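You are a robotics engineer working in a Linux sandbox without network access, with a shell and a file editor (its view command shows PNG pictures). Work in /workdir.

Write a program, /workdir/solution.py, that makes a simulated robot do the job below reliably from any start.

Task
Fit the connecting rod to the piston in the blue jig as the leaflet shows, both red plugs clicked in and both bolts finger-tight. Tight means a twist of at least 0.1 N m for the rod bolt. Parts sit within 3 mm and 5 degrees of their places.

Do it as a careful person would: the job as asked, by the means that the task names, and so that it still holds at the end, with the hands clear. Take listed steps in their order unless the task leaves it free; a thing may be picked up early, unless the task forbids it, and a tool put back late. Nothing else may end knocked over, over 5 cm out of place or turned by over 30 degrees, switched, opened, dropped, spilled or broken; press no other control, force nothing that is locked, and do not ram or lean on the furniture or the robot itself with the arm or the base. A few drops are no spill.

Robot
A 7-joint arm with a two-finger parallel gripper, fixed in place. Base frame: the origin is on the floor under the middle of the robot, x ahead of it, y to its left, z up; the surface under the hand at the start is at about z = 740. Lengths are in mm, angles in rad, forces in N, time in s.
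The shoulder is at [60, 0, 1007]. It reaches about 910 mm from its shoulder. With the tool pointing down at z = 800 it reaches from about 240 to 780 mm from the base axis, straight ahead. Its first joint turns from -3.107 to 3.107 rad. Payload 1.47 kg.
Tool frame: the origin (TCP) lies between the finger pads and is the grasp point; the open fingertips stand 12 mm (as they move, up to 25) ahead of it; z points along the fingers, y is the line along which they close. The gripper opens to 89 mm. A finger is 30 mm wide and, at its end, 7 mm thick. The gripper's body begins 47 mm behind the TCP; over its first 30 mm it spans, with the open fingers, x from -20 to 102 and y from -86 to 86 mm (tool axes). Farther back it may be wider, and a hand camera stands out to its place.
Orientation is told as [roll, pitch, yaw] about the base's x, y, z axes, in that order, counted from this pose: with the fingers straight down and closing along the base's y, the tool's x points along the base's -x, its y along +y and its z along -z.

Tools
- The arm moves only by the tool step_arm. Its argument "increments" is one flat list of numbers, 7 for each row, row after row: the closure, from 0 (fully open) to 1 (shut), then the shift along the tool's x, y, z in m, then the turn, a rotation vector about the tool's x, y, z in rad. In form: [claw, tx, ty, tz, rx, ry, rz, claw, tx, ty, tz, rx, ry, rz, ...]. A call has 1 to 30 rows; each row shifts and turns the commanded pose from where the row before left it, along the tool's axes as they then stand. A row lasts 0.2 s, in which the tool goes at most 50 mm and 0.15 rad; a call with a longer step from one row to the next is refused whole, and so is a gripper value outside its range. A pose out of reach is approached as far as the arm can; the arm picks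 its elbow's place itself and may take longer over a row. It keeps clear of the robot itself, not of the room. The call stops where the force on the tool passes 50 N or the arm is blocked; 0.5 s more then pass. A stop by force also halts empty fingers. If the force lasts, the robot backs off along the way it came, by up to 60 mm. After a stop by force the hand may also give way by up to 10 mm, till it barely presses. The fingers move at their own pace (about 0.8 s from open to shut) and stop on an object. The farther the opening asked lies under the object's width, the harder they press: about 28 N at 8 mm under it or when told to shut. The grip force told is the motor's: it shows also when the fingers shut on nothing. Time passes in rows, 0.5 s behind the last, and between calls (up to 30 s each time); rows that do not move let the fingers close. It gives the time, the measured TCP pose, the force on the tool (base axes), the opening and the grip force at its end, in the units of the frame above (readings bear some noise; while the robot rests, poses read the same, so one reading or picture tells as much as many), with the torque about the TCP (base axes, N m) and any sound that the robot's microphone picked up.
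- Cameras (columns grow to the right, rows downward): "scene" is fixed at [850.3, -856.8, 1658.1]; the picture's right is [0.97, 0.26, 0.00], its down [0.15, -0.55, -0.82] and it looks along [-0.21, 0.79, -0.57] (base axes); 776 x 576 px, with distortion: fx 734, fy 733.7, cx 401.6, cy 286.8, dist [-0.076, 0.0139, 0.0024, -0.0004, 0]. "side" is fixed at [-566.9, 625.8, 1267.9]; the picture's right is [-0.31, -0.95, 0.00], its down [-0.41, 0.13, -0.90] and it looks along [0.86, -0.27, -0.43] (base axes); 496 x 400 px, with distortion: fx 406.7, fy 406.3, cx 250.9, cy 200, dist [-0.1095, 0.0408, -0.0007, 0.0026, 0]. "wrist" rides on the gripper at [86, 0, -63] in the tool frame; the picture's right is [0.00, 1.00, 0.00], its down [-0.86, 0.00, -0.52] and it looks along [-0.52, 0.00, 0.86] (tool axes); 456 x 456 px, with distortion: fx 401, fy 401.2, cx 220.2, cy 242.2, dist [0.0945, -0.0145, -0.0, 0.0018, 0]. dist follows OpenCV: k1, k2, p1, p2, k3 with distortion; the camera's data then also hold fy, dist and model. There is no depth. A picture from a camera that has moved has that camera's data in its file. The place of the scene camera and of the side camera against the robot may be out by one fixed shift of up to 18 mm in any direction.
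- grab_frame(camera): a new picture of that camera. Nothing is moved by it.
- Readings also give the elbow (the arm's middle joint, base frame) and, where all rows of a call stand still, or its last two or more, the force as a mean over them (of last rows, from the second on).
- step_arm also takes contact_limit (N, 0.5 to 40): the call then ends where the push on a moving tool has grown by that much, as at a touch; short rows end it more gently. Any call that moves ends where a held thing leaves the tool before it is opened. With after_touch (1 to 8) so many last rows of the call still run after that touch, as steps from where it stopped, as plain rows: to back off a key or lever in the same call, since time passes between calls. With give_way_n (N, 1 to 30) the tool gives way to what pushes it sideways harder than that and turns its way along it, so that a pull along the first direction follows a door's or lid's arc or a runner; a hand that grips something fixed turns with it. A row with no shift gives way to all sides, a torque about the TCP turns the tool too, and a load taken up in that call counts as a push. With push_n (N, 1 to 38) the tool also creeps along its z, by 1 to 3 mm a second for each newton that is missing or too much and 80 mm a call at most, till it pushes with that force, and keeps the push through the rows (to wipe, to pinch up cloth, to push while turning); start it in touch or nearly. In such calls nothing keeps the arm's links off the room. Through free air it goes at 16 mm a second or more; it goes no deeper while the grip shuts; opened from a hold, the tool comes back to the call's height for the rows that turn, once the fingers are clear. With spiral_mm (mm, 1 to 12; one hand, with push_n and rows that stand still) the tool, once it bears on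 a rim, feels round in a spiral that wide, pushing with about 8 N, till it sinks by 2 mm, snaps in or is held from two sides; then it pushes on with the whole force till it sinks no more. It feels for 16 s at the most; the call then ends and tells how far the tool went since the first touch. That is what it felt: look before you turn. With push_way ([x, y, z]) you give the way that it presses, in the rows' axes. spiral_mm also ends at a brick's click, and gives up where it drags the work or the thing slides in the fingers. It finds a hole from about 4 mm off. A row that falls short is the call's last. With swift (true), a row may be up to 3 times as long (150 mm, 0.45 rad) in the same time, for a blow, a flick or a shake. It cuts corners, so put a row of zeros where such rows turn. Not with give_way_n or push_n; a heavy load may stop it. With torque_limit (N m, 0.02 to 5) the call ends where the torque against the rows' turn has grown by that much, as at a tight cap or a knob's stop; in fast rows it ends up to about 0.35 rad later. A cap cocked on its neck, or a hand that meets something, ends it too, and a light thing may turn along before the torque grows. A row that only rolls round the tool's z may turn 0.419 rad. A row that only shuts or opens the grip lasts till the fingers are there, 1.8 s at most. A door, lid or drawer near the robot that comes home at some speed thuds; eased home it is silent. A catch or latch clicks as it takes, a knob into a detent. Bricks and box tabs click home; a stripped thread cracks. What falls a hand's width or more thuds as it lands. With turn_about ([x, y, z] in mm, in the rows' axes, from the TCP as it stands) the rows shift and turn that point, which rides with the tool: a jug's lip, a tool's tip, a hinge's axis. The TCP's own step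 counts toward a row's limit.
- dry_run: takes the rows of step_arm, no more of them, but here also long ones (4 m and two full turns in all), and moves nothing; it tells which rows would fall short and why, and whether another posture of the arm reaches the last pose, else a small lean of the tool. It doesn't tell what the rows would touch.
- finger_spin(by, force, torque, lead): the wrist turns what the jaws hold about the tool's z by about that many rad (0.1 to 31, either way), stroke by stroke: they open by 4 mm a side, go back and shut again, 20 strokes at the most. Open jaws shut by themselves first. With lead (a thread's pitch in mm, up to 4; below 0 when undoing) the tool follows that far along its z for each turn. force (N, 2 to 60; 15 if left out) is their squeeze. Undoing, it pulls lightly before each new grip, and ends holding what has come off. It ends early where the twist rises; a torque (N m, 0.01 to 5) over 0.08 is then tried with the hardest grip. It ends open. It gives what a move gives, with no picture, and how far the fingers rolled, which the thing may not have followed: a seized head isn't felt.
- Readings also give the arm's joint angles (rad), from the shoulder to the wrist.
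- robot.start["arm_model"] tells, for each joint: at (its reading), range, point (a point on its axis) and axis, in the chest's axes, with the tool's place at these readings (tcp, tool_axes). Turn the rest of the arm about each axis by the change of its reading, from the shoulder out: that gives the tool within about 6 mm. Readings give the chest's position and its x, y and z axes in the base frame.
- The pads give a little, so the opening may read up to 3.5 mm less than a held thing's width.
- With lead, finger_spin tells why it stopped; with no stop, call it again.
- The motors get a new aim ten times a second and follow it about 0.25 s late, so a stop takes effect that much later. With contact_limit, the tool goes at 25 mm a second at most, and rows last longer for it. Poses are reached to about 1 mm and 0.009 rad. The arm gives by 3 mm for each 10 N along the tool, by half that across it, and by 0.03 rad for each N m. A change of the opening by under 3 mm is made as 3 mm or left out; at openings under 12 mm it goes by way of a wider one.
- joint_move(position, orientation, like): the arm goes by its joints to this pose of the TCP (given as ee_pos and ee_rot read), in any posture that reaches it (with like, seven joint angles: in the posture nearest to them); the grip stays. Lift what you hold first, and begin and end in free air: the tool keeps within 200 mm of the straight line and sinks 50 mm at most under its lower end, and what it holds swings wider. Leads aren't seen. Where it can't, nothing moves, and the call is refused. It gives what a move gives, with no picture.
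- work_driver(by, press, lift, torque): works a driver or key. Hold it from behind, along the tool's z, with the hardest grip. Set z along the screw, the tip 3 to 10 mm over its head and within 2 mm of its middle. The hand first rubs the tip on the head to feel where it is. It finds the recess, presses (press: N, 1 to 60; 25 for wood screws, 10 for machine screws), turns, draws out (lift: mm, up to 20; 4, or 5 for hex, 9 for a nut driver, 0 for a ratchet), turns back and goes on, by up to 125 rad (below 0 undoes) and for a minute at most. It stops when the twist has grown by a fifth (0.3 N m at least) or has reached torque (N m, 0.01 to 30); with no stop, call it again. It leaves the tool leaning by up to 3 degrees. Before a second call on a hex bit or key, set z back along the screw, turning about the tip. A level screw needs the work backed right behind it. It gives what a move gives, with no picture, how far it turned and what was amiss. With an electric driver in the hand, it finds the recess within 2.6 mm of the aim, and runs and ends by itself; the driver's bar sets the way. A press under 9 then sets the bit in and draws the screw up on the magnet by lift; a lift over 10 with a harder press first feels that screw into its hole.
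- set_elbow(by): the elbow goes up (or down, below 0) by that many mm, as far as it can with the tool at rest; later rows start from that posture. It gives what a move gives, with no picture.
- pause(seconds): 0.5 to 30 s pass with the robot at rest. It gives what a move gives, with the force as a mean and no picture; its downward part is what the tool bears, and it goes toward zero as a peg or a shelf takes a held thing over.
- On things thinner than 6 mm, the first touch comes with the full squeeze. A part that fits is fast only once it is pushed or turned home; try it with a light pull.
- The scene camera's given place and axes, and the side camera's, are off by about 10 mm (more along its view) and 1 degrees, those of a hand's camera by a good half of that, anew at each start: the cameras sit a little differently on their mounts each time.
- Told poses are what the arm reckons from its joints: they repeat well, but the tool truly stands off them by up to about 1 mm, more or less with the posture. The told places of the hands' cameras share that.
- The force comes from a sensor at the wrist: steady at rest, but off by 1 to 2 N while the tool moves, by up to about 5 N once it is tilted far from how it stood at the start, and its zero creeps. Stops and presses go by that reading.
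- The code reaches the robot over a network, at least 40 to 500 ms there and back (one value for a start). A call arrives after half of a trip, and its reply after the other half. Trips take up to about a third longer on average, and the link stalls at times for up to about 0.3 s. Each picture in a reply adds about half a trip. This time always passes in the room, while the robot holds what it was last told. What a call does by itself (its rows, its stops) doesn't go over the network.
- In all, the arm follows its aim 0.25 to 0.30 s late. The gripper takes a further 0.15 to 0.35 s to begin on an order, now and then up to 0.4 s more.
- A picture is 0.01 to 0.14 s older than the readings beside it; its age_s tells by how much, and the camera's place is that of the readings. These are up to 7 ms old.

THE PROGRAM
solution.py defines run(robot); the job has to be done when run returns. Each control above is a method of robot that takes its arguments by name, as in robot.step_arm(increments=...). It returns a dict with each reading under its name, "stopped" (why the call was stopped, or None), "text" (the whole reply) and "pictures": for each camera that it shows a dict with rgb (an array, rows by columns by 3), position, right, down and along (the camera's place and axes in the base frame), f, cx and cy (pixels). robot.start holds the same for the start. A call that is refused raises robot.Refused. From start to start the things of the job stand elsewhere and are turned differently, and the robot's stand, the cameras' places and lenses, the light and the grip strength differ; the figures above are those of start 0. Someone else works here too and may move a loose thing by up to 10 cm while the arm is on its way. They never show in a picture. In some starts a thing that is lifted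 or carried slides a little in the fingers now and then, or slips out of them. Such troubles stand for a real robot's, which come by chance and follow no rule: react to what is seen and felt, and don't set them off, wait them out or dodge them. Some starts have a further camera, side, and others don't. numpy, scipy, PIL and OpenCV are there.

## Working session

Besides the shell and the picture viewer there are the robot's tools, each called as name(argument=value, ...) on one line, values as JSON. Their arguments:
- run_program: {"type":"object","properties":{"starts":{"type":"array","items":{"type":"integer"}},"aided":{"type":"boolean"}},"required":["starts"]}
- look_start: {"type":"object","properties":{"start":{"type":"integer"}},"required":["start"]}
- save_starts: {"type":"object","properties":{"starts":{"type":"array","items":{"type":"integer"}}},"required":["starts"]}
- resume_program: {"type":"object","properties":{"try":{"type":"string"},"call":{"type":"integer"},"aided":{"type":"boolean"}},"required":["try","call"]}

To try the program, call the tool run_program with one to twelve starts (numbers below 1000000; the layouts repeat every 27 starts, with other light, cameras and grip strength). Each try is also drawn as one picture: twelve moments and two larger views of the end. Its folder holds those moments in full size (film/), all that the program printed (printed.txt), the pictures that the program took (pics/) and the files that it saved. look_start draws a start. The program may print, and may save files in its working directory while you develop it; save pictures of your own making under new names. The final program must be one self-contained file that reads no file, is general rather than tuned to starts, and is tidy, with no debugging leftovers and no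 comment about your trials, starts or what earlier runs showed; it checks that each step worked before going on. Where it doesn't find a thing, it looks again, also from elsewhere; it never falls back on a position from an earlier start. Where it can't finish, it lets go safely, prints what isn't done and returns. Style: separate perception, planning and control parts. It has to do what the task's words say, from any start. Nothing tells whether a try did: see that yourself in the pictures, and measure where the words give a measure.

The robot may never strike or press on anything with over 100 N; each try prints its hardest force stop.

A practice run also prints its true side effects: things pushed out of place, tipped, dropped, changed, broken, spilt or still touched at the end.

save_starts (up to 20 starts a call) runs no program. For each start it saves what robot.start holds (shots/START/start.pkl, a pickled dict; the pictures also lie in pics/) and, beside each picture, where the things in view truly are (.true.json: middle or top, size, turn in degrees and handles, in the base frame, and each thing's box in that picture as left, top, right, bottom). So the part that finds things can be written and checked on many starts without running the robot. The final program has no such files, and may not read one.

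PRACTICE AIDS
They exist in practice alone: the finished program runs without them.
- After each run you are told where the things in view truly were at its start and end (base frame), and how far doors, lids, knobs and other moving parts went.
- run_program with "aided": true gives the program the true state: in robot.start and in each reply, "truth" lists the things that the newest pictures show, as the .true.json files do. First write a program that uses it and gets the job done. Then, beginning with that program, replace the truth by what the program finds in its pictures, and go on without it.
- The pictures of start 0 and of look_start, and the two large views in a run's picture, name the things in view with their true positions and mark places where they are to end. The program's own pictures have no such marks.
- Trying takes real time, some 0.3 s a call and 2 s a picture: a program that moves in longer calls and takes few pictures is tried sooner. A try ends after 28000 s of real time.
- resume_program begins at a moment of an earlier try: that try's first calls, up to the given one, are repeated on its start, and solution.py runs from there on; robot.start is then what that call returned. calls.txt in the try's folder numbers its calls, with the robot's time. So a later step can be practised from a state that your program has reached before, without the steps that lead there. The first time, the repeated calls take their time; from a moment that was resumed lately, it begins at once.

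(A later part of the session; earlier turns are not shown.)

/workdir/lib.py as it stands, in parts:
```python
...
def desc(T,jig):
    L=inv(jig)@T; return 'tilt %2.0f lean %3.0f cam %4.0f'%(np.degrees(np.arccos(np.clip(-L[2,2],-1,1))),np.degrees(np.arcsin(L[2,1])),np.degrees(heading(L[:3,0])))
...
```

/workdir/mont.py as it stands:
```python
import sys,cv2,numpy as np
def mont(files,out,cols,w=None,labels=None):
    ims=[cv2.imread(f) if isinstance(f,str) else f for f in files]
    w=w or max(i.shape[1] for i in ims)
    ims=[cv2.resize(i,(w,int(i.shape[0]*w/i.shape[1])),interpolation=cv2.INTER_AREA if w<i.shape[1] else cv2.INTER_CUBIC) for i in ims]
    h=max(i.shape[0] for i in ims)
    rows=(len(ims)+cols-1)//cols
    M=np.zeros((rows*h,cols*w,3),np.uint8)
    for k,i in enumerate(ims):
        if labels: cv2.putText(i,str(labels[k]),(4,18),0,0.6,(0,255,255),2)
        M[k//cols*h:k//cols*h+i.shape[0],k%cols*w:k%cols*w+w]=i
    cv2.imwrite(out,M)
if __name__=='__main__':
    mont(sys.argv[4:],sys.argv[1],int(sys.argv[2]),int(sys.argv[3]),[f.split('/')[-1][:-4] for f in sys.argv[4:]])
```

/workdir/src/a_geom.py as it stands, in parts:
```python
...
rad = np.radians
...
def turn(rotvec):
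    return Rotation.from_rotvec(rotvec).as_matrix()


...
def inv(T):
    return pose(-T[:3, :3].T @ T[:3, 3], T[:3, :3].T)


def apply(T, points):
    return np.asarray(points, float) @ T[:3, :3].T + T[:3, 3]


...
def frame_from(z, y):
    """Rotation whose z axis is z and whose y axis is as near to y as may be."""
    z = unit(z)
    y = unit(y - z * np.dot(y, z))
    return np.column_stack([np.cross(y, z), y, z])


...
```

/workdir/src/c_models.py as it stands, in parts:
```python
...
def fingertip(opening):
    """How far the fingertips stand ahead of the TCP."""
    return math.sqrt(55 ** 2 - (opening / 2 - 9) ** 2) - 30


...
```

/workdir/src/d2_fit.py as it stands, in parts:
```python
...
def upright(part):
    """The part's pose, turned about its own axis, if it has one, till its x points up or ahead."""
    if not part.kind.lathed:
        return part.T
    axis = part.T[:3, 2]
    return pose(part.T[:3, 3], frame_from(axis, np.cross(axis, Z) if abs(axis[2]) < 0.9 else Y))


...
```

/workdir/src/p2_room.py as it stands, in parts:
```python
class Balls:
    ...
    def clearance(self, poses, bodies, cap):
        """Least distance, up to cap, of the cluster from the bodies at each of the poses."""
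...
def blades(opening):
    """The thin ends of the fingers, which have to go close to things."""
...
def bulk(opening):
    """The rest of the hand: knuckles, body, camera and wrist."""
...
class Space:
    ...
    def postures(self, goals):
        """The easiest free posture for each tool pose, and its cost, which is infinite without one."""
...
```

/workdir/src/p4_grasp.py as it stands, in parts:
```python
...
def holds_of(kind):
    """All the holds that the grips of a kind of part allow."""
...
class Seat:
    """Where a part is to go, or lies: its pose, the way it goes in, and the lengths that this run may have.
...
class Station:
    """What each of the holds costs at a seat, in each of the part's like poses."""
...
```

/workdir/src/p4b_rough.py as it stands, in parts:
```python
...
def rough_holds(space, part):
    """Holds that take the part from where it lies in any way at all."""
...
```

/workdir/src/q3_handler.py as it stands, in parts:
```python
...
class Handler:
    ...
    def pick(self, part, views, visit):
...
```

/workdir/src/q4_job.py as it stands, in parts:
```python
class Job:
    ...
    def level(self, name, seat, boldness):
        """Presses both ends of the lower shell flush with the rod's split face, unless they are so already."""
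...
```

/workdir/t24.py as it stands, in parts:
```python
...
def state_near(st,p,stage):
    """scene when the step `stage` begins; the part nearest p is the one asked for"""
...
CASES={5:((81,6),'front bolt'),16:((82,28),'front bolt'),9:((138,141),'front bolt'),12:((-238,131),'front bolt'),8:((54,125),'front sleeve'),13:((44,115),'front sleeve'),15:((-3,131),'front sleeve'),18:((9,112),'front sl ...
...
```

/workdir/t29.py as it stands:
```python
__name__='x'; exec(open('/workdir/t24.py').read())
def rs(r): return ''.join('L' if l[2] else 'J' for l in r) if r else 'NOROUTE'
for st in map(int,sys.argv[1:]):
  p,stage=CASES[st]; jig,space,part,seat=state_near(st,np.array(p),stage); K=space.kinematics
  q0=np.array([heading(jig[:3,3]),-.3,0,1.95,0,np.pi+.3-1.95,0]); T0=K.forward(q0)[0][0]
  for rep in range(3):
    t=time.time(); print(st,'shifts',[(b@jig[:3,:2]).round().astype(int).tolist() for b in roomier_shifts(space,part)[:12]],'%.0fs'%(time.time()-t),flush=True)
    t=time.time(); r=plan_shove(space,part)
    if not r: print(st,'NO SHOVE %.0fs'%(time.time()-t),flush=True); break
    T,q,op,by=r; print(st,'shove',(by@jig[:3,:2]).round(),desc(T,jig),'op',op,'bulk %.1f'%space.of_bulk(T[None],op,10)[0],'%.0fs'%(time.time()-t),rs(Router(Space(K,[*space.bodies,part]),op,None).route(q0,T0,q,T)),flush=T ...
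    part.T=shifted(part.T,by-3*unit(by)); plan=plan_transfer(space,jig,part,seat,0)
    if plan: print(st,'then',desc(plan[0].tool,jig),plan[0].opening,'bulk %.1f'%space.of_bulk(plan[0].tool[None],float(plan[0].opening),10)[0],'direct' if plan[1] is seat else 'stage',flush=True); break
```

```bash
cd /workdir; cat src/q1_arm.py src/q2_lookout.py src/p5_seats.py src/d6_scene.py; cat dev.py
```

```text
# ======================================================================================
# Control
# ======================================================================================

class Setback(Exception):
    """A step did not go as planned."""


class Arm:
    """Moves the robot. `aim` is the pose that it was last told to take, `T` the one it measures."""

    FULLY_OPEN, SWEEP = 88.8, 2.1

    def __init__(self, robot):
        self.robot, self.kinematics, self.clicks, self.bumped = robot, Kinematics(robot.start), 0, False
        self._note(robot.start)
        self.aim, self.asked = self.T, self.opening

    def _note(self, reply):
        self.T = pose(reply["ee_pos"], Rotation.from_euler("xyz", reply["ee_rot"]).as_matrix() @ TOOL_DOWN)
        self.q = np.array(reply["joint angles"])
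        self.force = np.array(reply.get("mean force", reply["contact_force"]))
        self.opening, self.stopped = reply["opening"], reply.get("stopped")
        sounds = [line for line in reply.get("text", "").splitlines() if line.startswith("heard")]
        self.clicks += any("snap" in sound or "click" in sound for sound in sounds)

    def _step(self, rows, **options):
        closure = float(np.clip(1 - self.asked / self.FULLY_OPEN, 0, 1))
        try:
            self._note(self.robot.step_arm(increments=[float(v) for row in rows for v in (closure, *row)], **options))
        except self.robot.Refused as refusal:
            raise Setback(f"a move was refused ({refusal})")

    @staticmethod
    def _row(start, end):
        D = inv(start) @ end
        return np.concatenate([D[:3, 3] / 1000, rotvec(D[:3, :3])])

    def rest(self, rows=3):
        self._step([np.zeros(6)] * rows)

    def set_jaws(self, opening):
        self.asked = opening
        self.rest(1)

    def slide(self, goal, step, touch):
        """Goes straight to the goal, by step mm a row, or till the force has grown by touch; tells if it got there."""
        start = self.aim
        distance, angle = gap(start, goal)
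        count = max(1, math.ceil(distance / step), math.ceil(angle / (0.008 * step)))
        path = [between(start, goal, i / count) for i in range(count + 1)]
        rows = [self._row(a, b) for a, b in zip(path, path[1:])]
        for first in range(0, count, 30):
            self._step(rows[first:first + 30], contact_limit=touch)
            if self.stopped:
                share = np.dot(self.T[:3, 3] - start[:3, 3], goal[:3, 3] - start[:3, 3]) / max(distance, 1e-6) ** 2
                on_line = "measured one" not in self.stopped and distance > 200 * angle
                self.aim = between(start, goal, share) if on_line else self.T
                return False
        self.aim = goal
        return True

    def shift(self, by, step, touch):
        return self.slide(shifted(self.aim, by), step, touch)

    def true_up(self):
        """Takes out what the tool, at rest in free air, stands off its aim."""
        distance, angle = gap(self.T, self.aim)
        if (distance > 0.8 or angle > 0.012) and distance < 8 and angle < 0.1:
            self._step([self._row(self.T, self.aim), np.zeros(6), np.zeros(6)])

    def feel_in(self, way, force, spiral):
        """Presses along the way, and feels round in a spiral for the hole."""
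        self._step([np.zeros(6)] * 5, push_n=force, spiral_mm=spiral, push_way=(way @ self.aim[:3, :3]).tolist())
        self.aim = self.T

    def roll_to(self, reading, step, **options):
        """Rolls the tool about its z till the last joint has that reading."""
        angle = reading - self.q[6]
        count = max(1, math.ceil(abs(angle) / step))
        self._step([[0, 0, 0, 0, 0, angle / count]] * count, **options)
        self.aim = self.T

    def screw(self, width, torque, strokes):
        """Runs a head of that width down by long rolls of the wrist; tells whether the twist rose to the torque."""
        opening, reading, tight = self.asked, self.q[6], False
        for _ in range(strokes):
            self.roll_to(-self.SWEEP, 0.41)
            self.set_jaws(width - 2)
            self.roll_to(self.SWEEP, 0.25, torque_limit=0.5 * torque)
            bears = self.stopped
            self.set_jaws(opening)
            if bears:
                self.roll_to(0, 0.41)
                self._note(self.robot.finger_spin(by=2, force=15, lead=0.05, torque=torque))
                tight = "torque asked for" in (self.stopped or "")
                self.set_jaws(opening)
                if tight:
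                    break
        self.roll_to(reading, 0.41)
        return tight

    def swing(self, goal, posture, stride=1.0):
        """Goes by the joints to the posture, in legs short enough to keep to the checked way."""
        start = self.q
        count = max(1, math.ceil(np.max(np.abs(posture - start) * [1, 1, 1, 1, 1, 1, 0.6]) / stride))
        for i in range(1, count + 1):
            q = start + (posture - start) * i / count
            T = goal if i == count else self.kinematics.forward(q)[0][0]
            angles = Rotation.from_matrix(T[:3, :3] @ TOOL_DOWN).as_euler("xyz")
            try:
                self._note(self.robot.joint_move(position=T[:3, 3].tolist(), orientation=angles.tolist(),
                                                 like=q.tolist()))
            except self.robot.Refused as refusal:
                if stride < 0.3:
                    raise Setback(f"the arm found no way ({refusal})")
                return self.swing(goal, posture, stride / 2)
            self.aim = self.T if self.stopped else T
            if self.stopped:
                self._halt()

    def _halt(self):
        self.bumped = self.bumped or "force" in self.stopped
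        raise Setback(f"the arm was stopped on its way ({self.stopped.split(';')[0]})")

    def travel(self, bodies, goal, posture, load=None):
        """Goes to the goal by a way that keeps clear of the bodies."""
        router = Router(Space(self.kinematics, bodies), round(self.opening, 0), load)
        legs = router.route(self.q, self.aim, posture, goal)
        if legs is None:
            raise Setback("there is no free way for the arm")
        for T, q, straight in legs:
            if not straight:
                self.swing(T, q)
            elif not self.slide(T, 5.0, 12):
                self._halt()

    def picture(self, mount):
        self.rest(2)
        view = View(self.robot.grab_frame(camera="wrist")["pictures"]["wrist"], self.T, self.opening)
        view.T = view.told @ mount
        return view


class Lookout:
    """Takes the wrist camera to where it is needed, and keeps the scene up to date."""

    def __init__(self, arm):
        self.arm, self.mount, self.scene = arm, np.eye(4), None
        self.camera = View(arm.robot.start["pictures"]["wrist"], arm.T, arm.opening)

    def picture(self):
        self.camera = self.arm.picture(self.mount)
        return self.camera

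    def tour(self, obstacles, points, screens, targets, distances, want, most, slants=(0, 20, 40)):
        """Pictures, aimed at the targets from the distances, that show each of the points from `want` sides."""
        space, camera, views = Space(self.arm.kinematics, obstacles), copy.copy(self.camera), []
        camera.opening = self.arm.opening
        options = viewpoints(space, camera, targets, distances, slants)
        for T, q in plan_looks(space, camera, self.arm.q, options, points, screens, np.mean(distances[:2]), want, most):
            with contextlib.suppress(Setback):
                self.arm.travel(obstacles, T, q)
                views.append(self.picture())
        return views

    def close_look(self, body, count=2, slants=(20, 40)):
        scene = self.scene
        points = apply(body.T, thinned(body.mesh.points, body.mesh.radius))
        distances = np.array([170, 230, 310]) + max(body.mesh.radius - 35, 0)
        return self.tour(scene.obstacles(), points, scene.bodies(body), [body.middle], distances, count, count, slants)

    def _look_round_for_jig(self):
        kinematics = self.arm.kinematics
        for face in sorted(span(-1.5, 1.5, 0.5), key=lambda face: abs(face - self.arm.q[0])):
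            q = np.array([face, -0.3, 0, 1.7, 0, np.pi - 1.4, 0])
            self.arm.travel([], kinematics.forward(q)[0][0], q)
            jig = rough_jig([self.picture()])
            if jig is not None:
                return jig
        raise Setback("the blue jig is nowhere to be seen")

    def _look_over_bench(self, jig, obstacles, screens):
        return self.tour(obstacles, apply(jig, grid(span(-460, 600, 40), span(-160, 140, 50), [10])), screens,
                         apply(jig, grid(span(-400, 500, 100), (0, 70), [0])), (330, 400), 3.5, 16)

    def survey(self, use_fixed_cameras):
        """Finds the jig, the true place of the wrist camera, and all that stands on the bench."""
        pictures = self.arm.robot.start["pictures"]
        jig = rough_jig([View(picture) for picture in pictures.values()]) if use_fixed_cameras else None
        jig = self._look_round_for_jig() if jig is None else jig
        corners, middle = thinned(JIG.points, 50), np.array([0, 0, 70])
        views = self.tour([Body(UNSEEN, jig)], apply(jig, corners), [], [apply(jig, middle)], (300, 380), 4, 4)
        jig = rough_jig(views)
        if jig is None:
            raise Setback("the blue jig is not where it seemed to be")
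        self.mount, jig = calibrated(self.mount, jig, views, (24, 16, 8, 4, 2, 2))
        views += self._look_over_bench(jig, [Body(UNSEEN, jig)], [Body(JIG, jig)])
        self.mount, jig = calibrated(self.mount, jig, views, (4, 2, 2))
        scene = Scene(jig)
        scene.chart_fixtures(views)
        close = self.tour([*scene.obstacles(), Body(LOW_THINGS, jig)], apply(jig, corners), scene.bodies(scene.jig_body),
                          apply(jig, grid([0], [0], (60, 165))), (150, 200), 4, 5, (20, 40, 60))
        self.mount, jig = calibrated(self.mount, jig, views + close, (4, 2, 2))
        self.scene = Scene(jig)
        self.scene.chart_fixtures(views + close)
        self._follow_up(self.scene.review(views + close))

    def _follow_up(self, doubts, kind=None):
        """Looks closely at unexplained spots, as long as parts (of the kind) are lacking."""
        for spot in doubts[:4]:
            if self.scene.lacking()[kind] if kind else self.scene.lacking():
                self.scene.review(self.close_look(Part(PIN, pose(spot + 12 * Z)), 3))

    def search(self, kind, around=None):
        """Looks for parts of a kind: near a place, or else all over the bench."""
        scene = self.scene
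        obstacles = [*scene.obstacles(), Body(LOW_THINGS, scene.jig)]
        if around is None:
            views = self._look_over_bench(scene.jig, obstacles, scene.bodies())
            scene.chart_fixtures(views)
        else:
            middle = apply(inv(scene.jig), around) * [1, 1, 0] + 10 * Z
            points = middle + grid(span(-120, 120, 30), span(-120, 120, 30), [0])
            points = points[in_box(points, [*BENCH[0], 0], [*BENCH[1], 20]) & (np.linalg.norm(points - middle, axis=1) < 125)]
            targets = apply(scene.jig, middle + grid((-50, 0, 50), (-50, 0, 50), [0]))
            views = self.tour(obstacles, apply(scene.jig, points), scene.bodies(), targets, (280, 350), 3.5, 6)
        self._follow_up(scene.review(views), kind)

    def locate(self, seat):
        """A loose part for the seat, freshly measured, and the views of it."""
        scene, searched = self.scene, False
        for _ in range(6):
            if scene.candidates(seat):
                part = scene.candidates(seat)[0]
                views = self.close_look(part)
                if not views or scene.confirm(part, views):
                    return part, views
                self.search(seat.kind, part.middle)
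            elif not searched:
                self.search(seat.kind)
                searched = True
        raise Setback(f"no {seat.kind.name} is to be seen")


def assembly(jig):
    """The seats of all parts in the leaflet's order, each with its name."""
    def at(x, y, z, turned=np.eye(4)):
        return jig @ pose((x, y, z)) @ turned

    def letting_go(gaps, cost_per_mm):
        return [(gap, spread, gap * cost_per_mm + extra) for gap in gaps for spread, extra in ((8, 0), (4, 0.4))]

    right, level_tool = jig[:3, 0], rad(92)
    holes = (("rear", BOLT_SPAN), ("front", -BOLT_SPAN))
    return {
        "rod": Seat(ROD, at(0, 0, SPLIT_HEIGHT), -Z, (155, 60), letting_go([0], 0)),
        "pin": Seat(PIN, at(0, 0, PIN_HEIGHT, Z_TO_X), right, [80], letting_go([27, 32, 37, 42], 0.04)),
        "right plug": Seat(PLUG, at(PISTON_FLAT, 0, PIN_HEIGHT, HALF_TURN @ Z_TO_X), -right, (31, 19),
                           letting_go([0], 0), level_tool),
        "left plug": Seat(PLUG, at(-PISTON_FLAT, 0, PIN_HEIGHT, Z_TO_X), right, [32], letting_go([0], 0), level_tool),
        **{f"{side} sleeve": Seat(SLEEVE, at(0, y, SPLIT_HEIGHT + 0.8), -Z, [24], letting_go([0, 1.5, 3], 0.2), level_tool)
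           for side, y in holes},
        "lower shell": Seat(SHELL, at(0, 0, SPLIT_HEIGHT, UPSIDE_DOWN), -Z, [42], letting_go([3, 5, 7, 9, 11], 0.2)),
        "core": Seat(CORE, at(0, 0, SPLIT_HEIGHT, Z_TO_X), -Z, [42], letting_go([0], 0)),
        "upper shell": Seat(SHELL, at(0, 0, SPLIT_HEIGHT), -Z, [40], letting_go([6.5, 8.5, 10.5, 12.5, 14.5], 0.12)),
        "cap": Seat(CAP, at(0, 0, SPLIT_HEIGHT), -Z, [40], letting_go([0, 1.5, 3], 0.25)),
        **{f"{side} bolt": Seat(BOLT, at(0, y, SPLIT_HEIGHT + CAP_BOSS), -Z, [48], letting_go([8, 13, 18, 23], 0.03),
                                level_tool) for side, y in holes},
    }


def edge_on(point, tilt, opening):
    """The tool, tilted about y, with the fingertips' edge that is away from the camera on the point."""
    R = frame_from((math.sin(tilt), 0, -math.cos(tilt)), Y)
    return pose(point - R @ [-15.4 * bool(tilt), 0, fingertip(opening)], R)


def pin_pushes():
    """Poses, in the pin's frame, in which the fingertips push on its left end and fit into the piston's bore."""
    return Holds([inv(Z_TO_X) @ spin(X, rad(lean)) @ edge_on((-32, 0, -3), rad(35), 6) for lean in span(-75, 75, 15)], 6)


def shell_presses():
    """Poses, in the lower shell's frame, in which a fingertip bears on each of its ends."""
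    return Holds([UPSIDE_DOWN @ half @ edge_on((0, 0, 0), rad(tilt), 42) for tilt in (0, 15, 30)
                  for half in (np.eye(4), HALF_TURN)], 42)


def bolt_turns(space, seat):
    """Poses, in a bolt's frame, with the jaws round its head, the best with the wrist's roll in mid range."""
    holds = Holds([spin(Z, rad(yaw)) @ edge_on((0, 0, 7.8), 0, 13) for yaw in span(0, 345, 15)], 24)
    q, costs = space.postures(seat.T @ holds.T)
    return Holds(holds.T, 24, 0.5 * np.abs(q[:, 6]))[np.isfinite(costs)]


def core_clamps():
    """Poses, in the core's frame, with the jaws round both its flanges."""
    return Holds([inv(Z_TO_X) @ spin(Z, rad(yaw)) @ edge_on((0, 0, 10), 0, 32) for yaw in (90, -90)], 44)


def clamped(kind, in_hand, hold):
    """The hold once the jaws have shut on a part that stood at in_hand: they centre it and leave it only its swivel."""
    middle = apply(in_hand, kind.mesh.middle) * [1, 0, 1]
    R = turn(Y * rotvec((in_hand @ hold)[:3, :3])[1]) @ hold[:3, :3].T
    return inv(pose(middle - R @ kind.mesh.middle, R))


def between_pads(part, view, others, searching=False):
    """The part as the view shows it, if it can only have slid or swivelled between the pads."""
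    axes, in_hand = view.tool[:3, :3], apply(inv(view.tool) @ part.T, part.mesh.points)
    beyond = np.hypot(np.maximum(np.abs(in_hand[:, 0]) - 14, 0), np.maximum(in_hand[:, 2] - fingertip(view.opening) + 1, 0))
    pivot = np.average(part.mesh.points, axis=0, weights=np.exp(-beyond))
    moves = grid((-5, 0, 5), [0], (-5, 0, 5), [0], (-0.4, 0, 0.4), [0]) if searching else np.zeros((1, 6))
    starts = [stepped(part.T, np.kron(np.eye(2), axes) @ move, pivot) for move in moves]
    return best_fit(part.kind, starts, [view], others, spread([0.6, 0.3, 0.6, 0.004, 0.04, 0.004], axes), pivot=pivot)


def seated(seat, views, others, play=0.4):
    """The part in or over its seat as the views show it; in doubt, it is taken to be in."""
    within = best_fit(seat.kind, [seat.T], views, others, spread([play, play, 0.4, 0.01, 0.01, 0.01]), (4, 2, 2))
    anyhow = best_fit(seat.kind, [seat.short(rise) for rise in (0, 3, 6, 10)], views, others, spread([2, 2, 3, 0.1, 0.1, 0.1]))
    return within if within.share > 0.92 * anyhow.share else anyhow


def common_shift(bodies, view, others):
    """The small shift of all the bodies that lays their edges best on those of the view."""
    outlines = [Outline(view, body, [*(other for other in others if other is not body), *view.fingers])
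                for body in bodies]
    rows = [(outline.pull, *outline.search(4), outline.weights) for outline in outlines]
    return settle(*map(np.concatenate, zip(*rows)), np.eye(3) / 0.5 ** 2, np.zeros(3), 4)[0]


class Scene:
    """What is known of the bench: the jig, the fixtures, the loose parts and, by their seats, the fitted ones."""

    def __init__(self, jig):
        self.jig, self.white = jig, np.zeros(2)
        self.jig_body, self.piston = Body(JIG, jig), Body(PISTON, jig)
        self.fixtures, self.loose, self.fitted, self.rod_fell = {}, [], {}, False

    def bodies(self, *without):
        known = [self.jig_body, self.piston, *self.fixtures.values(), *self.loose, *self.fitted.values()]
        return [body for body in known if body not in without]

    def obstacles(self, *without):
        unseen = [] if "leaflet" in self.fixtures else [Body(LEFT_END, self.jig)]
        return [*self.bodies(*without), *unseen, Body(ROOM, self.jig)]

    def lacking(self):
        known = collections.Counter(part.kind for part in [*self.loose, *self.fitted.values()])
        return collections.Counter(STOCK) - known

    def chart_fixtures(self, views):
        self.white, found = find_fixtures(self.jig, views)
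        self.fixtures.update(found)
        if "stand" in self.fixtures and self.lacking()[ROD]:
            self.loose.append(Part(ROD, self.fixtures["stand"].T @ pose((0, 0, STAND_HEIGHT))))

    def confirm(self, part, views):
        """Fits a loose part to the views, or forgets it if they don't show it; tells which."""
        found = measured(part, views, self.bodies(part), self.jig[2, 3])
        if found.share < convincing(part.kind):
            self.loose.remove(part)
            return False
        part.T, part.share, part.lying = found.T, found.share, found.lying
        return True

    def review(self, views):
        """Brings the loose parts up to date with the views; gives the spots that stay unexplained."""
        for part in [part for part in self.loose if part.kind is not ROD or self.rod_fell]:
            near = nearest_views(views, part.middle, self.bodies(part), 5)
            if len(near) > 1:
                self.confirm(part, near)
        flat = [self.jig_body, Body(BENCH_TOP, self.jig), *(b for b in self.fixtures.values() if b.mesh is not LEAFLET)]
        found, doubts = find_parts(Chart(self.jig), views, self.white, self.bodies(*flat), flat, self.lacking())
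        self.loose += found
        return doubts

    def candidates(self, seat):
        """The loose parts that could fill the seat: the surest first, and of these the one that is turned most like it."""
        parts = sorted((part for part in self.loose if part.kind is seat.kind), key=lambda part: -part.share)
        wanted = STOCK[seat.kind] - sum(part.kind is seat.kind for part in self.fitted.values())
        return sorted(parts[:wanted], key=lambda part: seat.kind.misfit(part.T, seat.T)[1]) + parts[wanted:]




# ---- development only ----
import pickle,json,time,traceback,sys
LOG=open('log.txt','w'); SHOTS=[]; G={'J':np.eye(4),'calls':0,'clock':0,'depth':0}; START={}; T00=time.time()
np.set_printoptions(precision=2,suppress=True,linewidth=170)
def L(*a): print('  '*G['depth']+' '.join(map(str,a)),file=LOG,flush=True)
def rel(J,T):
    D=inv(J)@T; return '%s r%s'%(D[:3,3].round(1),np.degrees(rotvec(D[:3,:3])).round(1))
def at(p): return apply(inv(G['J']),p).round(1)
def desc(T):
    D=inv(G['J'])@T; return '%s tilt %.0f lean %.0f cam %.0f'%(D[:3,3].round(1),np.degrees(np.arccos(np.clip(-D[2,2],-1,1))),np.degrees(np.arcsin(D[2,1])),np.degrees(heading(D[:3,0])))
def pdesc(p): return '%s %s %s %.2f'%(p.kind.name,at(p.T[:3,3]),'lying' if p.lying else 'z%s'%(G['J'][:3,:3].T@p.T[:3,2]).round(2),p.share)
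def wrap(owner,name,after=None,before=None,nest=False):
    f=getattr(owner,name) if owner else globals()[name]
    def g(*a,**k):
        pre=before(*a,**k) if before else None
        G['depth']+=nest; t=time.process_time()
        try: r=f(*a,**k)
        finally: G['depth']-=nest
        G['dt']=time.process_time()-t
        if after: after(r,pre,*a,**k)
        return r
    setattr(owner,name,g) if owner else globals().__setitem__(name,g)
def shot(v,_,arm,mount):
    f=sys._getframe(2); tag=[]
    while f and len(tag)<2:
        if f.f_code.co_name not in('picture','<listcomp>','g','tour','close_look'): tag.append(f.f_code.co_name)
        f=f.f_back
    v.tag='%d %s'%(len(SHOTS),' '.join(tag)); v.n=len(SHOTS)
    SHOTS.append(dict(jpg=cv2.imencode('.png',v.rgb)[1],lens=dict(f=v.focal[0],fy=v.focal[1],cx=v.centre[0],cy=v.centre[1],dist=v.dist,position=v.told[:3,3],right=v.told[:3,0],down=v.told[:3,1],along=v.told[:3,2]),tag=v.tag,tool=v.tool,opening=v.opening,mount=mount,truth=G.get('truth'),call=G['calls'],
        bodies=[(next(k for k,m in MESHES.items() if m is b.mesh),b.T) for b in G['lookout'].scene.bodies()] if G.get('lookout') and G['lookout'].scene else [], load=G.get('handler') and G['handler'].load and (G['handler'].load.kind.name,G['handler'].load.hold)))
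MESHES={'jig':JIG,'piston':PISTON,'stand':STAND,'wide':WIDE_BOARD,'narrow':NARROW_BOARD,'leaflet':LEAFLET,**{k.name:k.mesh for k in STOCK}}
def N(): return '[c%d p%d]'%(G['calls'],len(SHOTS)-1)
def st(a): return '%s F%s op %.1f %s'%(at(a.T[:3,3]),(a.force@G['J'][:3,:3]).round(1),a.opening,(a.stopped or '').split(': ')[-1][:45])
wrap(Arm,'picture',shot)
def noted(r,_,a,reply):
    G['clock']=reply.get('clock',0); G['moment']=reply.get('moment')
    for l in reply.get('text','').split('\n'):
        if l.startswith('heard'): L('***',l,N())
wrap(Arm,'_note',noted)
wrap(Arm,'slide',lambda r,_,a,goal,step,touch: r or L('touch',touch,st(a),'to go %.1f'%gap(a.T,goal)[0],N()))
wrap(Arm,'feel_in',lambda r,p,a,way,f,s: L('spiral',f,s,'moved',((a.T[:3,3]-p)@G['J'][:3,:3]).round(1),st(a),N()),lambda a,*k:a.T[:3,3])
wrap(Arm,'screw',lambda r,_,a,*k: L('screw',r,G.get('rolled'),st(a),N()))
wrap(Arm,'roll_to',lambda r,_,a,*k,**o: o and L('stroke q7 %.2f'%a.q[6],st(a),G.get('moment')))
wrap(Arm,'true_up',lambda r,p,a: (p[0]>.8 or p[1]>.012) and L('true_up %.1f %.3f -> %.1f %.3f'%(*p,*gap(a.T,a.aim))),lambda a:gap(a.T,a.aim))
wrap(Router,'route',lambda r,_,*a: (r is None or G['dt']>1.5) and L('route',''.join('L' if l[2] else 'J' for l in r) if r else None,'%.0fs'%G['dt']))
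wrap(Lookout,'__init__',lambda r,_,s,a: G.update(lookout=s)); wrap(Handler,'__init__',lambda r,_,s,*a: G.update(handler=s))
wrap(Scene,'__init__',lambda r,_,s,jig: G.update(J=jig))
wrap(None,'calibrated',lambda r,_,m,j,V,*a: L('cal',rel(j,r[1]),'mount',rel(np.eye(4),r[0]),len(V)))
wrap(Scene,'chart_fixtures',lambda r,_,s,V: L('fixtures',*['%s %s'%(k,at(b.T[:3,3]).round()[:2]) for k,b in s.fixtures.items()],'%.0fs'%G['dt']))
wrap(Scene,'review',lambda r,p,s,V: L('review',len(V),'new:','; '.join(pdesc(x) for x in s.loose if x not in p),'doubts',[at(x).round()[:2].tolist() for x in r],'lacking',[k.name for k in s.lacking()],'%.0fs'%G['dt'],N()),lambda s,V:list(s.loose),True)
wrap(Scene,'confirm',lambda r,p,s,part,V: L('confirm',r,pdesc(part),'by %.1f mm %.1f deg'%tuple(np.array(part.kind.misfit(p,part.T))*[1,57.3]),N()),lambda s,part,V:part.T)
wrap(Lookout,'search',None,lambda s,k,around=None: L('search',k and k.name,None if around is None else at(around)),True)
for n_ in('by_grips','anyhow'): wrap(Transfer,n_,lambda r,_,t,n_=n_: L('plan' if n_=='by_grips' else 'ROUGH',r and (desc(r[0].tool),'w %.1f op %.0f'%(r[0].width,r[0].opening),'' if r[1] is t.place.seat else 'STAGE %s'%at(r[1].T[:3,3])),'%.0fs'%G['dt']))
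wrap(None,'plan_shove',lambda r,*a: L('SHOVE',r and (desc(r[0]),r[2],(r[3]@G['J'][:3,:2]).round()),'%.0fs'%G['dt']))
wrap(Handler,'pick',lambda r,p,h,part,V,v: L('picked op %.1f refit %.1f mm %.1f deg'%(h.arm.opening,*np.array(part.kind.misfit(inv(v.hold),inv(h.load.hold)))*[1,57.3]),N()),lambda h,part,*a:part.T)
wrap(Handler,'carry',lambda v,_,h,seat: L('carried',desc(v.tool),'gap',v.gap,'op',v.opening,N()))
wrap(None,'between_pads',lambda r,_,part,view,*a: L('pads %.2f'%r.share,(drift(inv(view.tool)@r.T,inv(view.tool)@part.T,part.mesh.middle)*[1,1,1,57.3,57.3,57.3]).round(1)[::2][:2],'%.1f deg'%(57.3*drift(inv(view.tool)@r.T,inv(view.tool)@part.T,part.mesh.middle)[4]),TR(part.kind,r.middle),'p%d'%view.n))
wrap(None,'common_shift',lambda r,*a: L('jig seen',(r@G['J'][:3,:3]).round(1)))
wrap(Handler,'advance',lambda r,_,h,*a: L('advanced short %.1f'%r,st(h.arm),N()))
wrap(Handler,'leave',lambda r,_,h,*a: L('left',st(h.arm),N()))
wrap(Handler,'recover',None,lambda h: h.load and L('recover',st(h.arm),N()))
wrap(None,'seated',lambda r,_,seat,*a: L('check %.2f'%r.share,rel(pose(seat.T[:3,3],G['J'][:3,:3]),pose(r.T[:3,3],r.T[:3,:3]@seat.T[:3,:3].T@G['J'][:3,:3])),TR(seat.kind,r.middle),N()))
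NAMES={ROD:'connecting rod',CAP:'rod bearing cap',PIN:'gudgeon pin',SHELL:'bearing shell',CORE:'yellow transit core',SLEEVE:'dowel sleeve',PLUG:'red pin plug',BOLT:'rod bolt'}
def TR(kind,p):
    c=[t for t in G.get('truth') or [] if t['name']==NAMES[kind]]
    if not c: return ''
    t=min(c,key=lambda t:np.linalg.norm(t['centre']-p)); return 'true %s tilt %s'%(((t['centre']-p)@G['J'][:3,:3]).round(0),t.get('tilt'))
def FINAL():
    s=G['lookout'].scene
    if s and G.get('seen'): L('FINAL',*['%s %s/%s;'%(n,((t['centre']-p.middle)@G['J'][:3,:3]).round(0).astype(int),t.get('tilt')) for n,p in s.fitted.items() for t in sorted([t for t in G['seen'].get(NAMES[p.kind],[])],key=lambda t:np.linalg.norm(t['centre']-p.middle))[:1] if p.kind in(SHELL,CORE,PIN)])
def fitting(j,name,seat,b):
    G['depth']=0; L('==',name,b,N(),'clock %.0f real %.0f cpu %.0f'%(G['clock'],time.time()-T00,time.process_time()))
    pickle.dump(dict(state=snapshot(j)),open('state_%d.pkl'%G['calls'],'wb'))
def snapshot(j):
    s=j.scene; P=lambda p:(p.kind.name,p.T,p.share,p.lying)
    return dict(jig=s.jig,white=s.white,mount=j.lookout.mount,fixtures={k:b.T for k,b in s.fixtures.items()},loose=[P(p) for p in s.loose],fitted={k:P(p) for k,p in s.fitted.items()},to_do=list(j.to_do),aim=j.arm.aim,asked=j.arm.asked,start=START)
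wrap(Job,'fit',None,fitting,True)
def setback(r,_,s,*a):
    L('!!!',*a,N()); G['fails']=G.get('fails',0)+1
    if 'is to be seen' in a[0] or G['fails']>14: raise SystemError('dev stop')
wrap(Setback,'__init__',setback)
_run=run
def run(robot):
    START.update({k:v for k,v in robot.start.items() if k!='pictures'}); G['truth']=robot.start.get('truth')
    def spy(f):
        def g(**k):
            G['calls']+=1; r=f(**k); G['truth']=r.get('truth',G['truth']); G['rolled']=r.get('fingers rolled')
            for n in {t['name'] for t in r.get('truth') or []}: G.setdefault('seen',{})[n]=[t for t in r['truth'] if t['name']==n]
            return r
        return g
    for n in('step_arm','joint_move','grab_frame','finger_spin'): setattr(robot,n,spy(getattr(robot,n)))
    try:
        if 'RESUME' not in globals(): _run(robot)
        else:
            S=pickle.load(open(RESUME,'rb'))['state']; START.update(S['start']); K={k.name:k for k in STOCK}; G['calls']=int(RESUME.split('_')[-1][:-4])
            r=robot.pause(seconds=.5); robot.start={**S['start'],**r,'pictures':robot.grab_frame(camera='wrist')['pictures']}
            def P(n,*a): return Part(K[n],*a)
            arm=Arm(robot); arm.aim,arm.asked=(S['aim'],S['asked']) if gap(arm.T,S['aim'])[0]<4 else (arm.T,arm.opening); lo=Lookout(arm); lo.mount=S['mount']; lo.camera.T=lo.camera.told@lo.mount; s=lo.scene=Scene(S['jig']); s.white=S['white']
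            s.fixtures={k:Body(MESHES[k.split()[0]],T) for k,T in S['fixtures'].items()}; s.loose=[P(*p) for p in S['loose']]; s.fitted={k:P(*p) for k,p in S['fitted'].items()}
            job=Job(arm,lo); job.to_do={k:v for k,v in job.seats.items() if k in S['to_do'][:STEPS]}; globals().get('experiment',lambda j:0)(job); job.work(); job.withdraw(); print('left',list(job.to_do))
    except SystemError: print('dev stop')
    except Exception: L(traceback.format_exc()); raise
    finally:
        G['depth']=0; FINAL(); L('end',N(),'clock %.0f real %.0f cpu %.0f'%(G['clock'],time.time()-T00,time.process_time()))
        pickle.dump(dict(shots=SHOTS,start=START,jig=G['J'],mount=G['lookout'].mount),open('shots.pkl','wb'))
```

```bash
cd /workdir; cat lib.py | head -60; cat sum.py; cat > t37.py <<'E'
__name__='x'; exec(open('/workdir/t24.py').read())
for st in map(int,sys.argv[1:]):
  p,stage=CASES[st]
  for when in ('rod','pin'):
    jig,space,part,_=state_near(st,np.array(p),when); t=time.time()
    h=holds_of(part.kind); pick=Station(space,Seat(part.kind,upright(part)),h); r=rough_holds(space,part)
    print(st,when,part.kind.name,apply(inv(jig),part.T[:3,3]).round(),'shoulder',apply(inv(jig),space.kinematics.shoulder).round(),'regular',np.isfinite(pick.least).sum(),'rough',len(r),'%.0fs'%(time.time()-t),desc(part.T@r.T[0],jig) if len(r) else '',flush=True)
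E
export OMP_NUM_THREADS=1 OPENBLAS_NUM_THREADS=1; (python t37.py 9 16 13 15 18 > v/t37.txt 2>&1 &) ; timeout 560 python t29.py 9 16 13 15 18; cat v/t37.txt
```

```text
# offline development helpers
import time,json,pickle,sys,glob,os
ORDER=sorted(glob.glob('/workdir/src/*.py'))
exec(compile(''.join(open(n).read() for n in ORDER),'ALL','exec'))
exec(open('/workdir/truthlib.py').read())
from mont import mont
np.set_printoptions(precision=2,suppress=True,linewidth=170)
def views_of(f,D=np.eye(4)):
    V=[]
    for s in pickle.load(open(f,'rb')):
        if 'wrist' in s['pictures']:
            d=s['pose']; v=View(s['pictures']['wrist'],pose(d['ee_pos'],Rotation.from_euler('xyz',d['ee_rot']).as_matrix()@TOOL_DOWN),d['opening']); v.T=v.told@D; v.tag=s.get('tag'); V.append(v)
    return V
def bgr(v,g=.75): return np.clip(255*(v.rgb[...,::-1]/255.)**g,0,255).astype(np.uint8)
def overlay(v,bodies,others=(),size=640,crop=True,pad=12,draw=True):
    os_=[Outline(v,b,[*others,*[x for x in bodies if x is not b]]) for b in bodies]
    uv=np.concatenate([o.uv for o in os_]) if crop else np.array([[pad,pad],v.size-pad])
    if not len(uv): uv=np.array([[pad,pad],v.size-pad])
    c=(uv.min(0)+uv.max(0))/2; r=(uv.max(0)-uv.min(0)).max()/2+pad; s=size/(2*r)
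    g=-1 if v.T[2,1]>0 else 1
    M=np.array([[g*s,0,size/2-g*s*c[0]],[0,g*s,size/2-g*s*c[1]]])
    im=cv2.warpAffine(bgr(v),M,(size,size),flags=cv2.INTER_CUBIC)
    if draw:
      for o in os_:
        for p in o.uv@M[:,:2].T+M[:,2]: cv2.circle(im,(int(p[0]*8),int(p[1]*8)),7,(0,255,0),-1,cv2.LINE_AA,3)
    return im
def load(run):
    f=sorted(glob.glob(f'/workdir/runs/{run}*/shots.pkl'))[-1]; d=pickle.load(open(f,'rb')); V=[]
    for s in d['shots']:
        v=View({**s['lens'],'rgb':cv2.imdecode(s['jpg'],1)},s['tool'],s['opening']); v.T=v.told@d.get('mount',s['mount']); v.tag=s['tag']; v.truth=s.get('truth'); V.append(v)
    return d,V
KINDS={k.name:k for k in STOCK}
def scene_of(st):
    J,F,P=pickle.load(open(f'/workdir/v/scene_{st}.pkl','rb')); M={'stand':STAND,'wide board':WIDE_BOARD,'narrow board':NARROW_BOARD,'leaflet':LEAFLET}
    fixed={n:Body(M[n],T) for n,T in F.items()}; fixed.update(jig=Body(JIG,J),piston=Body(PISTON,J),room=Body(ROOM,J))
    parts=[Part(KINDS[n],T) for n,T in P if apply(inv(J),T[:3,3])[0]>-400 and apply(inv(J),T[:3,3])[0]<610][:11]+[Part(ROD,F['stand']@pose([0,0,STAND_HEIGHT]))]
    for p in parts:
        T=laid_down(p,J[2,3],rad(25),3.5)
        if T is not None: p.T,p.lying=T,True
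    return Kinematics(pickle.load(open(f'/workdir/shots/{st}/start.pkl','rb'))),J,fixed,parts
def desc(T,jig):
    L=inv(jig)@T; return 'tilt %2.0f lean %3.0f cam %4.0f'%(np.degrees(np.arccos(np.clip(-L[2,2],-1,1))),np.degrees(np.arcsin(L[2,1])),np.degrees(heading(L[:3,0])))
def state_at(st,name):
    K,jig,fixed,parts=scene_of(st); done=[]
    for n,seat in assembly(jig).items():
        c=[p for p in parts if p.kind is seat.kind]
        if seat.kind is SHELL: c.sort(key=lambda p:-p.T[2,2]*seat.T[2,2])
        if seat.kind is PLUG: c.sort(key=lambda p:-p.T[:3,2]@seat.T[:3,2])
        parts.remove(c[0])
        if n==name: return jig,Space(K,[*fixed.values(),*parts,*done]),c[0],seat
        done.append(Part(seat.kind,seat.T))
def plan_transfer(space,jig,part,seat,b):
    t=Transfer(space,jig,part,seat,b); return t.has_way_in and (t.by_grips() or t.anyhow())
MESHES={'jig':JIG,'piston':PISTON,'stand':STAND,'wide':WIDE_BOARD,'narrow':NARROW_BOARD,'leaflet':LEAFLET}
def restore(run,call):
    S=pickle.load(open(sorted(glob.glob(f'/workdir/runs/{run}*/state_{call}.pkl'))[-1],'rb'))['state']; s=Scene(S['jig']); s.white=S['white']
    s.fixtures={k:Body(MESHES[k.split()[0]],T) for k,T in S['fixtures'].items()}; s.loose=[Part(KINDS[p[0]],*p[1:]) for p in S['loose']]; s.fitted={k:Part(KINDS[p[0]],*p[1:]) for k,p in S['fitted'].items()}
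    return Kinematics(S['start']),s
def nearest_piece(bodies,T,op,J):
    o=[]
# sum.py RUNPREFIX : anomalies of each try
import sys,glob,re
for d in sorted(sum((glob.glob(f'/workdir/runs/{a}*') for a in sys.argv[1:]),[]),key=lambda d:(d.split('/')[-1][:3],int(re.findall(r'start(\d+)',d)[0]))):
    try: ls=open(d+'/log.txt').read().splitlines()
    except OSError: continue
    st=int(re.findall(r'start(\d+)',d)[0]); print('#',d.split('/')[-1],'L%d'%(st%27)); step=''
    for l in ls:
        s=l.strip()
        if s.startswith('=='): step=' '.join(s.split('[')[0].split()[1:-1])
        elif s.startswith(('!!!','ROUGH','SHOVE','FINAL','end','Trace','search')) or ('***' in s and 'snap' not in s) or 'Error' in s: print('  ',step+':' if s[:3] not in('FIN','end') else '',re.sub(r'\s+',' ',s)[:170])
9 shifts [[90, 0], [48, -28], [53, -14], [55, 0], [-87, -23], [21, -21], [15, -26], [30, 0]] 3s
9 shove [93. -0.] tilt 47 lean  42 cam -102 op 0.0 bulk 7.4 27s JL
9 then tilt 53 lean   0 cam  118 26.6 bulk 10.0 direct
16 shifts [[8, -29], [0, -90], [4, -14], [7, -13]] 5s
16 shove [  8. -32.] tilt 53 lean -52 cam    7 op 0.0 bulk 10.0 50s JL
16 then tilt 53 lean   0 cam   89 20.6 bulk 10.0 direct
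13 shifts [[-90, 0], [-87, 23], [8, -13], [11, -11], [4, -14], [26, -15], [-4, -14], [21, -21], [-7, -13]] 5s
13 NO SHOVE 417s
15 shifts [[-90, 0], [-87, -23], [-53, -14], [-78, -45], [-55, 0], [48, -28], [-48, -27], [87, -23], [90, 0], [-29, -8], [21, -21], [55, 0]] 5s
9 rod bolt [144. 130.   8.] shoulder [ 202. -594.  266.] regular 0 rough 0 26s 
9 pin bolt [144. 130.   8.] shoulder [ 202. -594.  266.] regular 0 rough 0 26s 
16 rod bolt [82. 15.  8.] shoulder [ 260. -477.  268.] regular 0 rough 0 49s 
16 pin bolt [82. 15.  8.] shoulder [ 260. -477.  268.] regular 0 rough 0 47s 
13 rod sleeve [ 44. 114.   8.] shoulder [  52. -543.  266.] regular 0 rough 4 30s tilt 10 lean   6 cam  -78
13 pin sleeve [ 44. 114.   8.] shoulder [  52. -543.  266.] regular 0 rough 0 29s 
15 rod sleeve [ -3. 130.   8.] shoulder [ -91. -425.  267.] regular 0 rough 0 25s 
15 pin sleeve [ -3. 130.   8.] shoulder [ -91. -425.  267.] regular 0 rough 0 24s 
18 rod sleeve [  8. 113.   8.] shoulder [ 252. -544.  267.] regular 0 rough 0 30s 
18 pin sleeve [  8. 113.   8.] shoulder [ 252. -544.  267.] regular 0 rough 0 29s 
```

```bash
cd /workdir; pkill -f t29.py; sed -n 60,70p lib.py; cat > t38.py <<'E'
__name__='x'; exec(open('/workdir/t24.py').read())
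# exhaustive look at hand poses round a hard part: best clearance per approach
for st in map(int,sys.argv[1:]):
  p,stage=CASES[st]
  for when in ('pin',stage):
    jig,space,part,_=state_near(st,np.array(p),when); t=time.time(); K=space.kinematics
    Rs=[];par=[]
    for tilt in range(0,81,10):
      for az in (range(0,360,10) if tilt else [0]):
        z=np.array([math.sin(rad(tilt))*math.cos(rad(az)),math.sin(rad(tilt))*math.sin(rad(az)),-math.cos(rad(tilt))])
        R0=frame_from(z,np.cross(z,level(rad(az))) if tilt else Y)
        for roll in range(0,360,15): Rs.append(jig[:3,:3]@R0@turn(Z*rad(roll))); par.append((tilt,az,roll))
    Rs=np.array(Rs); best=np.full(len(Rs),-99.); bT=np.zeros((len(Rs),4,4))
    for sx in(-12,0,12):
      for up in(0,5):
        T=np.tile(np.eye(4),(len(Rs),1,1)); T[:,:3,:3]=Rs; T[:,:3,3]=part.middle+up*Z+Rs@[sx,0,3-fingertip(16)]
        c=np.min([b.clearance(T,space.bodies,12) for b in bulk(16.)]+[blades(16.).clearance(T,space.bodies,4)*3],axis=0)
        k=c>best; best[k]=c[k]; bT[k]=T[k]
    o=np.argsort(-best)[:400]; q,cost=space.postures(bT[o])
    print(st,when,'free>0:',(best>0).sum(),'reachable',(np.isfinite(cost)&(best[o]>0)).sum())
    for i in range(3): print('   any',par[o[i]],'%.1f'%best[o[i]],desc(bT[o[i]],jig),'%.1f'%cost[i])
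    for i in np.flatnonzero(np.isfinite(cost))[:3]: print('   reach',par[o[i]],'%.1f'%best[o[i]],desc(bT[o[i]],jig),'%.1f'%cost[i])
E
export OMP_NUM_THREADS=1 OPENBLAS_NUM_THREADS=1; python t38.py 13 15 18
```

```text
    o=[]
    for nm,b in zip(('blades','links','body','camera','wrist'),[blades(op),*bulk(op)]):
        P=apply(T,b.centres); D=np.array([x.mesh.distance(apply(inv(x.T),P),80)-b.radii for x in bodies]); i,j=np.unravel_index(D.argmin(),D.shape)
        o.append('%s %.1f ball %s r%d at %s'%(nm,D.min(),b.centres[j].round(),b.radii[j],apply(inv(J),P[j]).round()))
    return '\n'.join(o)
13 pin free>0: 7 reachable 6
   any (10, 150, 255) 2.4 tilt 10 lean  10 cam -105 1.3
   any (10, 110, 315) 1.7 tilt 10 lean   7 cam  155 1.0
   any (10, 120, 330) 1.7 tilt 10 lean   5 cam  150 0.7
   reach (10, 150, 255) 2.4 tilt 10 lean  10 cam -105 1.3
   reach (10, 110, 315) 1.7 tilt 10 lean   7 cam  155 1.0
   reach (10, 120, 330) 1.7 tilt 10 lean   5 cam  150 0.7
13 front sleeve free>0: 7 reachable 6
   any (10, 150, 255) 2.4 tilt 10 lean  10 cam -105 1.3
   any (10, 110, 315) 1.7 tilt 10 lean   7 cam  155 1.0
   any (10, 120, 330) 1.7 tilt 10 lean   5 cam  150 0.7
   reach (10, 150, 255) 2.4 tilt 10 lean  10 cam -105 1.3
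   reach (10, 110, 315) 1.7 tilt 10 lean   7 cam  155 1.0
   reach (10, 120, 330) 1.7 tilt 10 lean   5 cam  150 0.7
15 pin free>0: 4 reachable 3
   any (50, 160, 225) 1.0 tilt 50 lean  33 cam  -77 inf
   any (50, 20, 135) 1.0 tilt 50 lean -33 cam -103 0.0
   any (40, 170, 285) 0.7 tilt 40 lean  38 cam -112 0.9
   reach (50, 20, 135) 1.0 tilt 50 lean -33 cam -103 0.0
   reach (40, 170, 285) 0.7 tilt 40 lean  38 cam -112 0.9
   reach (40, 10, 75) 0.5 tilt 40 lean -38 cam  -68 0.9
15 front sleeve free>0: 4 reachable 3
   any (50, 160, 225) 1.0 tilt 50 lean  33 cam  -77 inf
   any (50, 20, 135) 1.0 tilt 50 lean -33 cam -103 0.0
   any (40, 170, 285) 0.7 tilt 40 lean  38 cam -112 0.9
   reach (50, 20, 135) 1.0 tilt 50 lean -33 cam -103 0.0
   reach (40, 170, 285) 0.7 tilt 40 lean  38 cam -112 0.9
   reach (40, 10, 75) 0.5 tilt 40 lean -38 cam  -68 0.9
18 pin free>0: 0 reachable 0
   any (60, 0, 45) -0.7 tilt 60 lean -38 cam  -63 inf
   any (70, 10, 345) -0.8 tilt 70 lean  14 cam   48 inf
   any (20, 170, 270) -1.4 tilt 20 lean  20 cam -100 2.1
   reach (20, 170, 270) -1.4 tilt 20 lean  20 cam -100 2.1
   reach (20, 160, 255) -4.5 tilt 20 lean  19 cam  -96 2.2
   reach (20, 170, 255) -4.7 tilt 20 lean  19 cam  -86 2.7
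18 front sleeve free>0: 0 reachable 0
   any (60, 0, 45) -0.7 tilt 60 lean -38 cam  -63 inf
   any (70, 10, 345) -0.8 tilt 70 lean  14 cam   48 inf
   any (20, 170, 270) -1.4 tilt 20 lean  20 cam -100 2.1
   reach (20, 170, 270) -1.4 tilt 20 lean  20 cam -100 2.1
   reach (20, 160, 255) -4.5 tilt 20 lean  19 cam  -96 2.2
   reach (20, 170, 255) -4.7 tilt 20 lean  19 cam  -86 2.7
```

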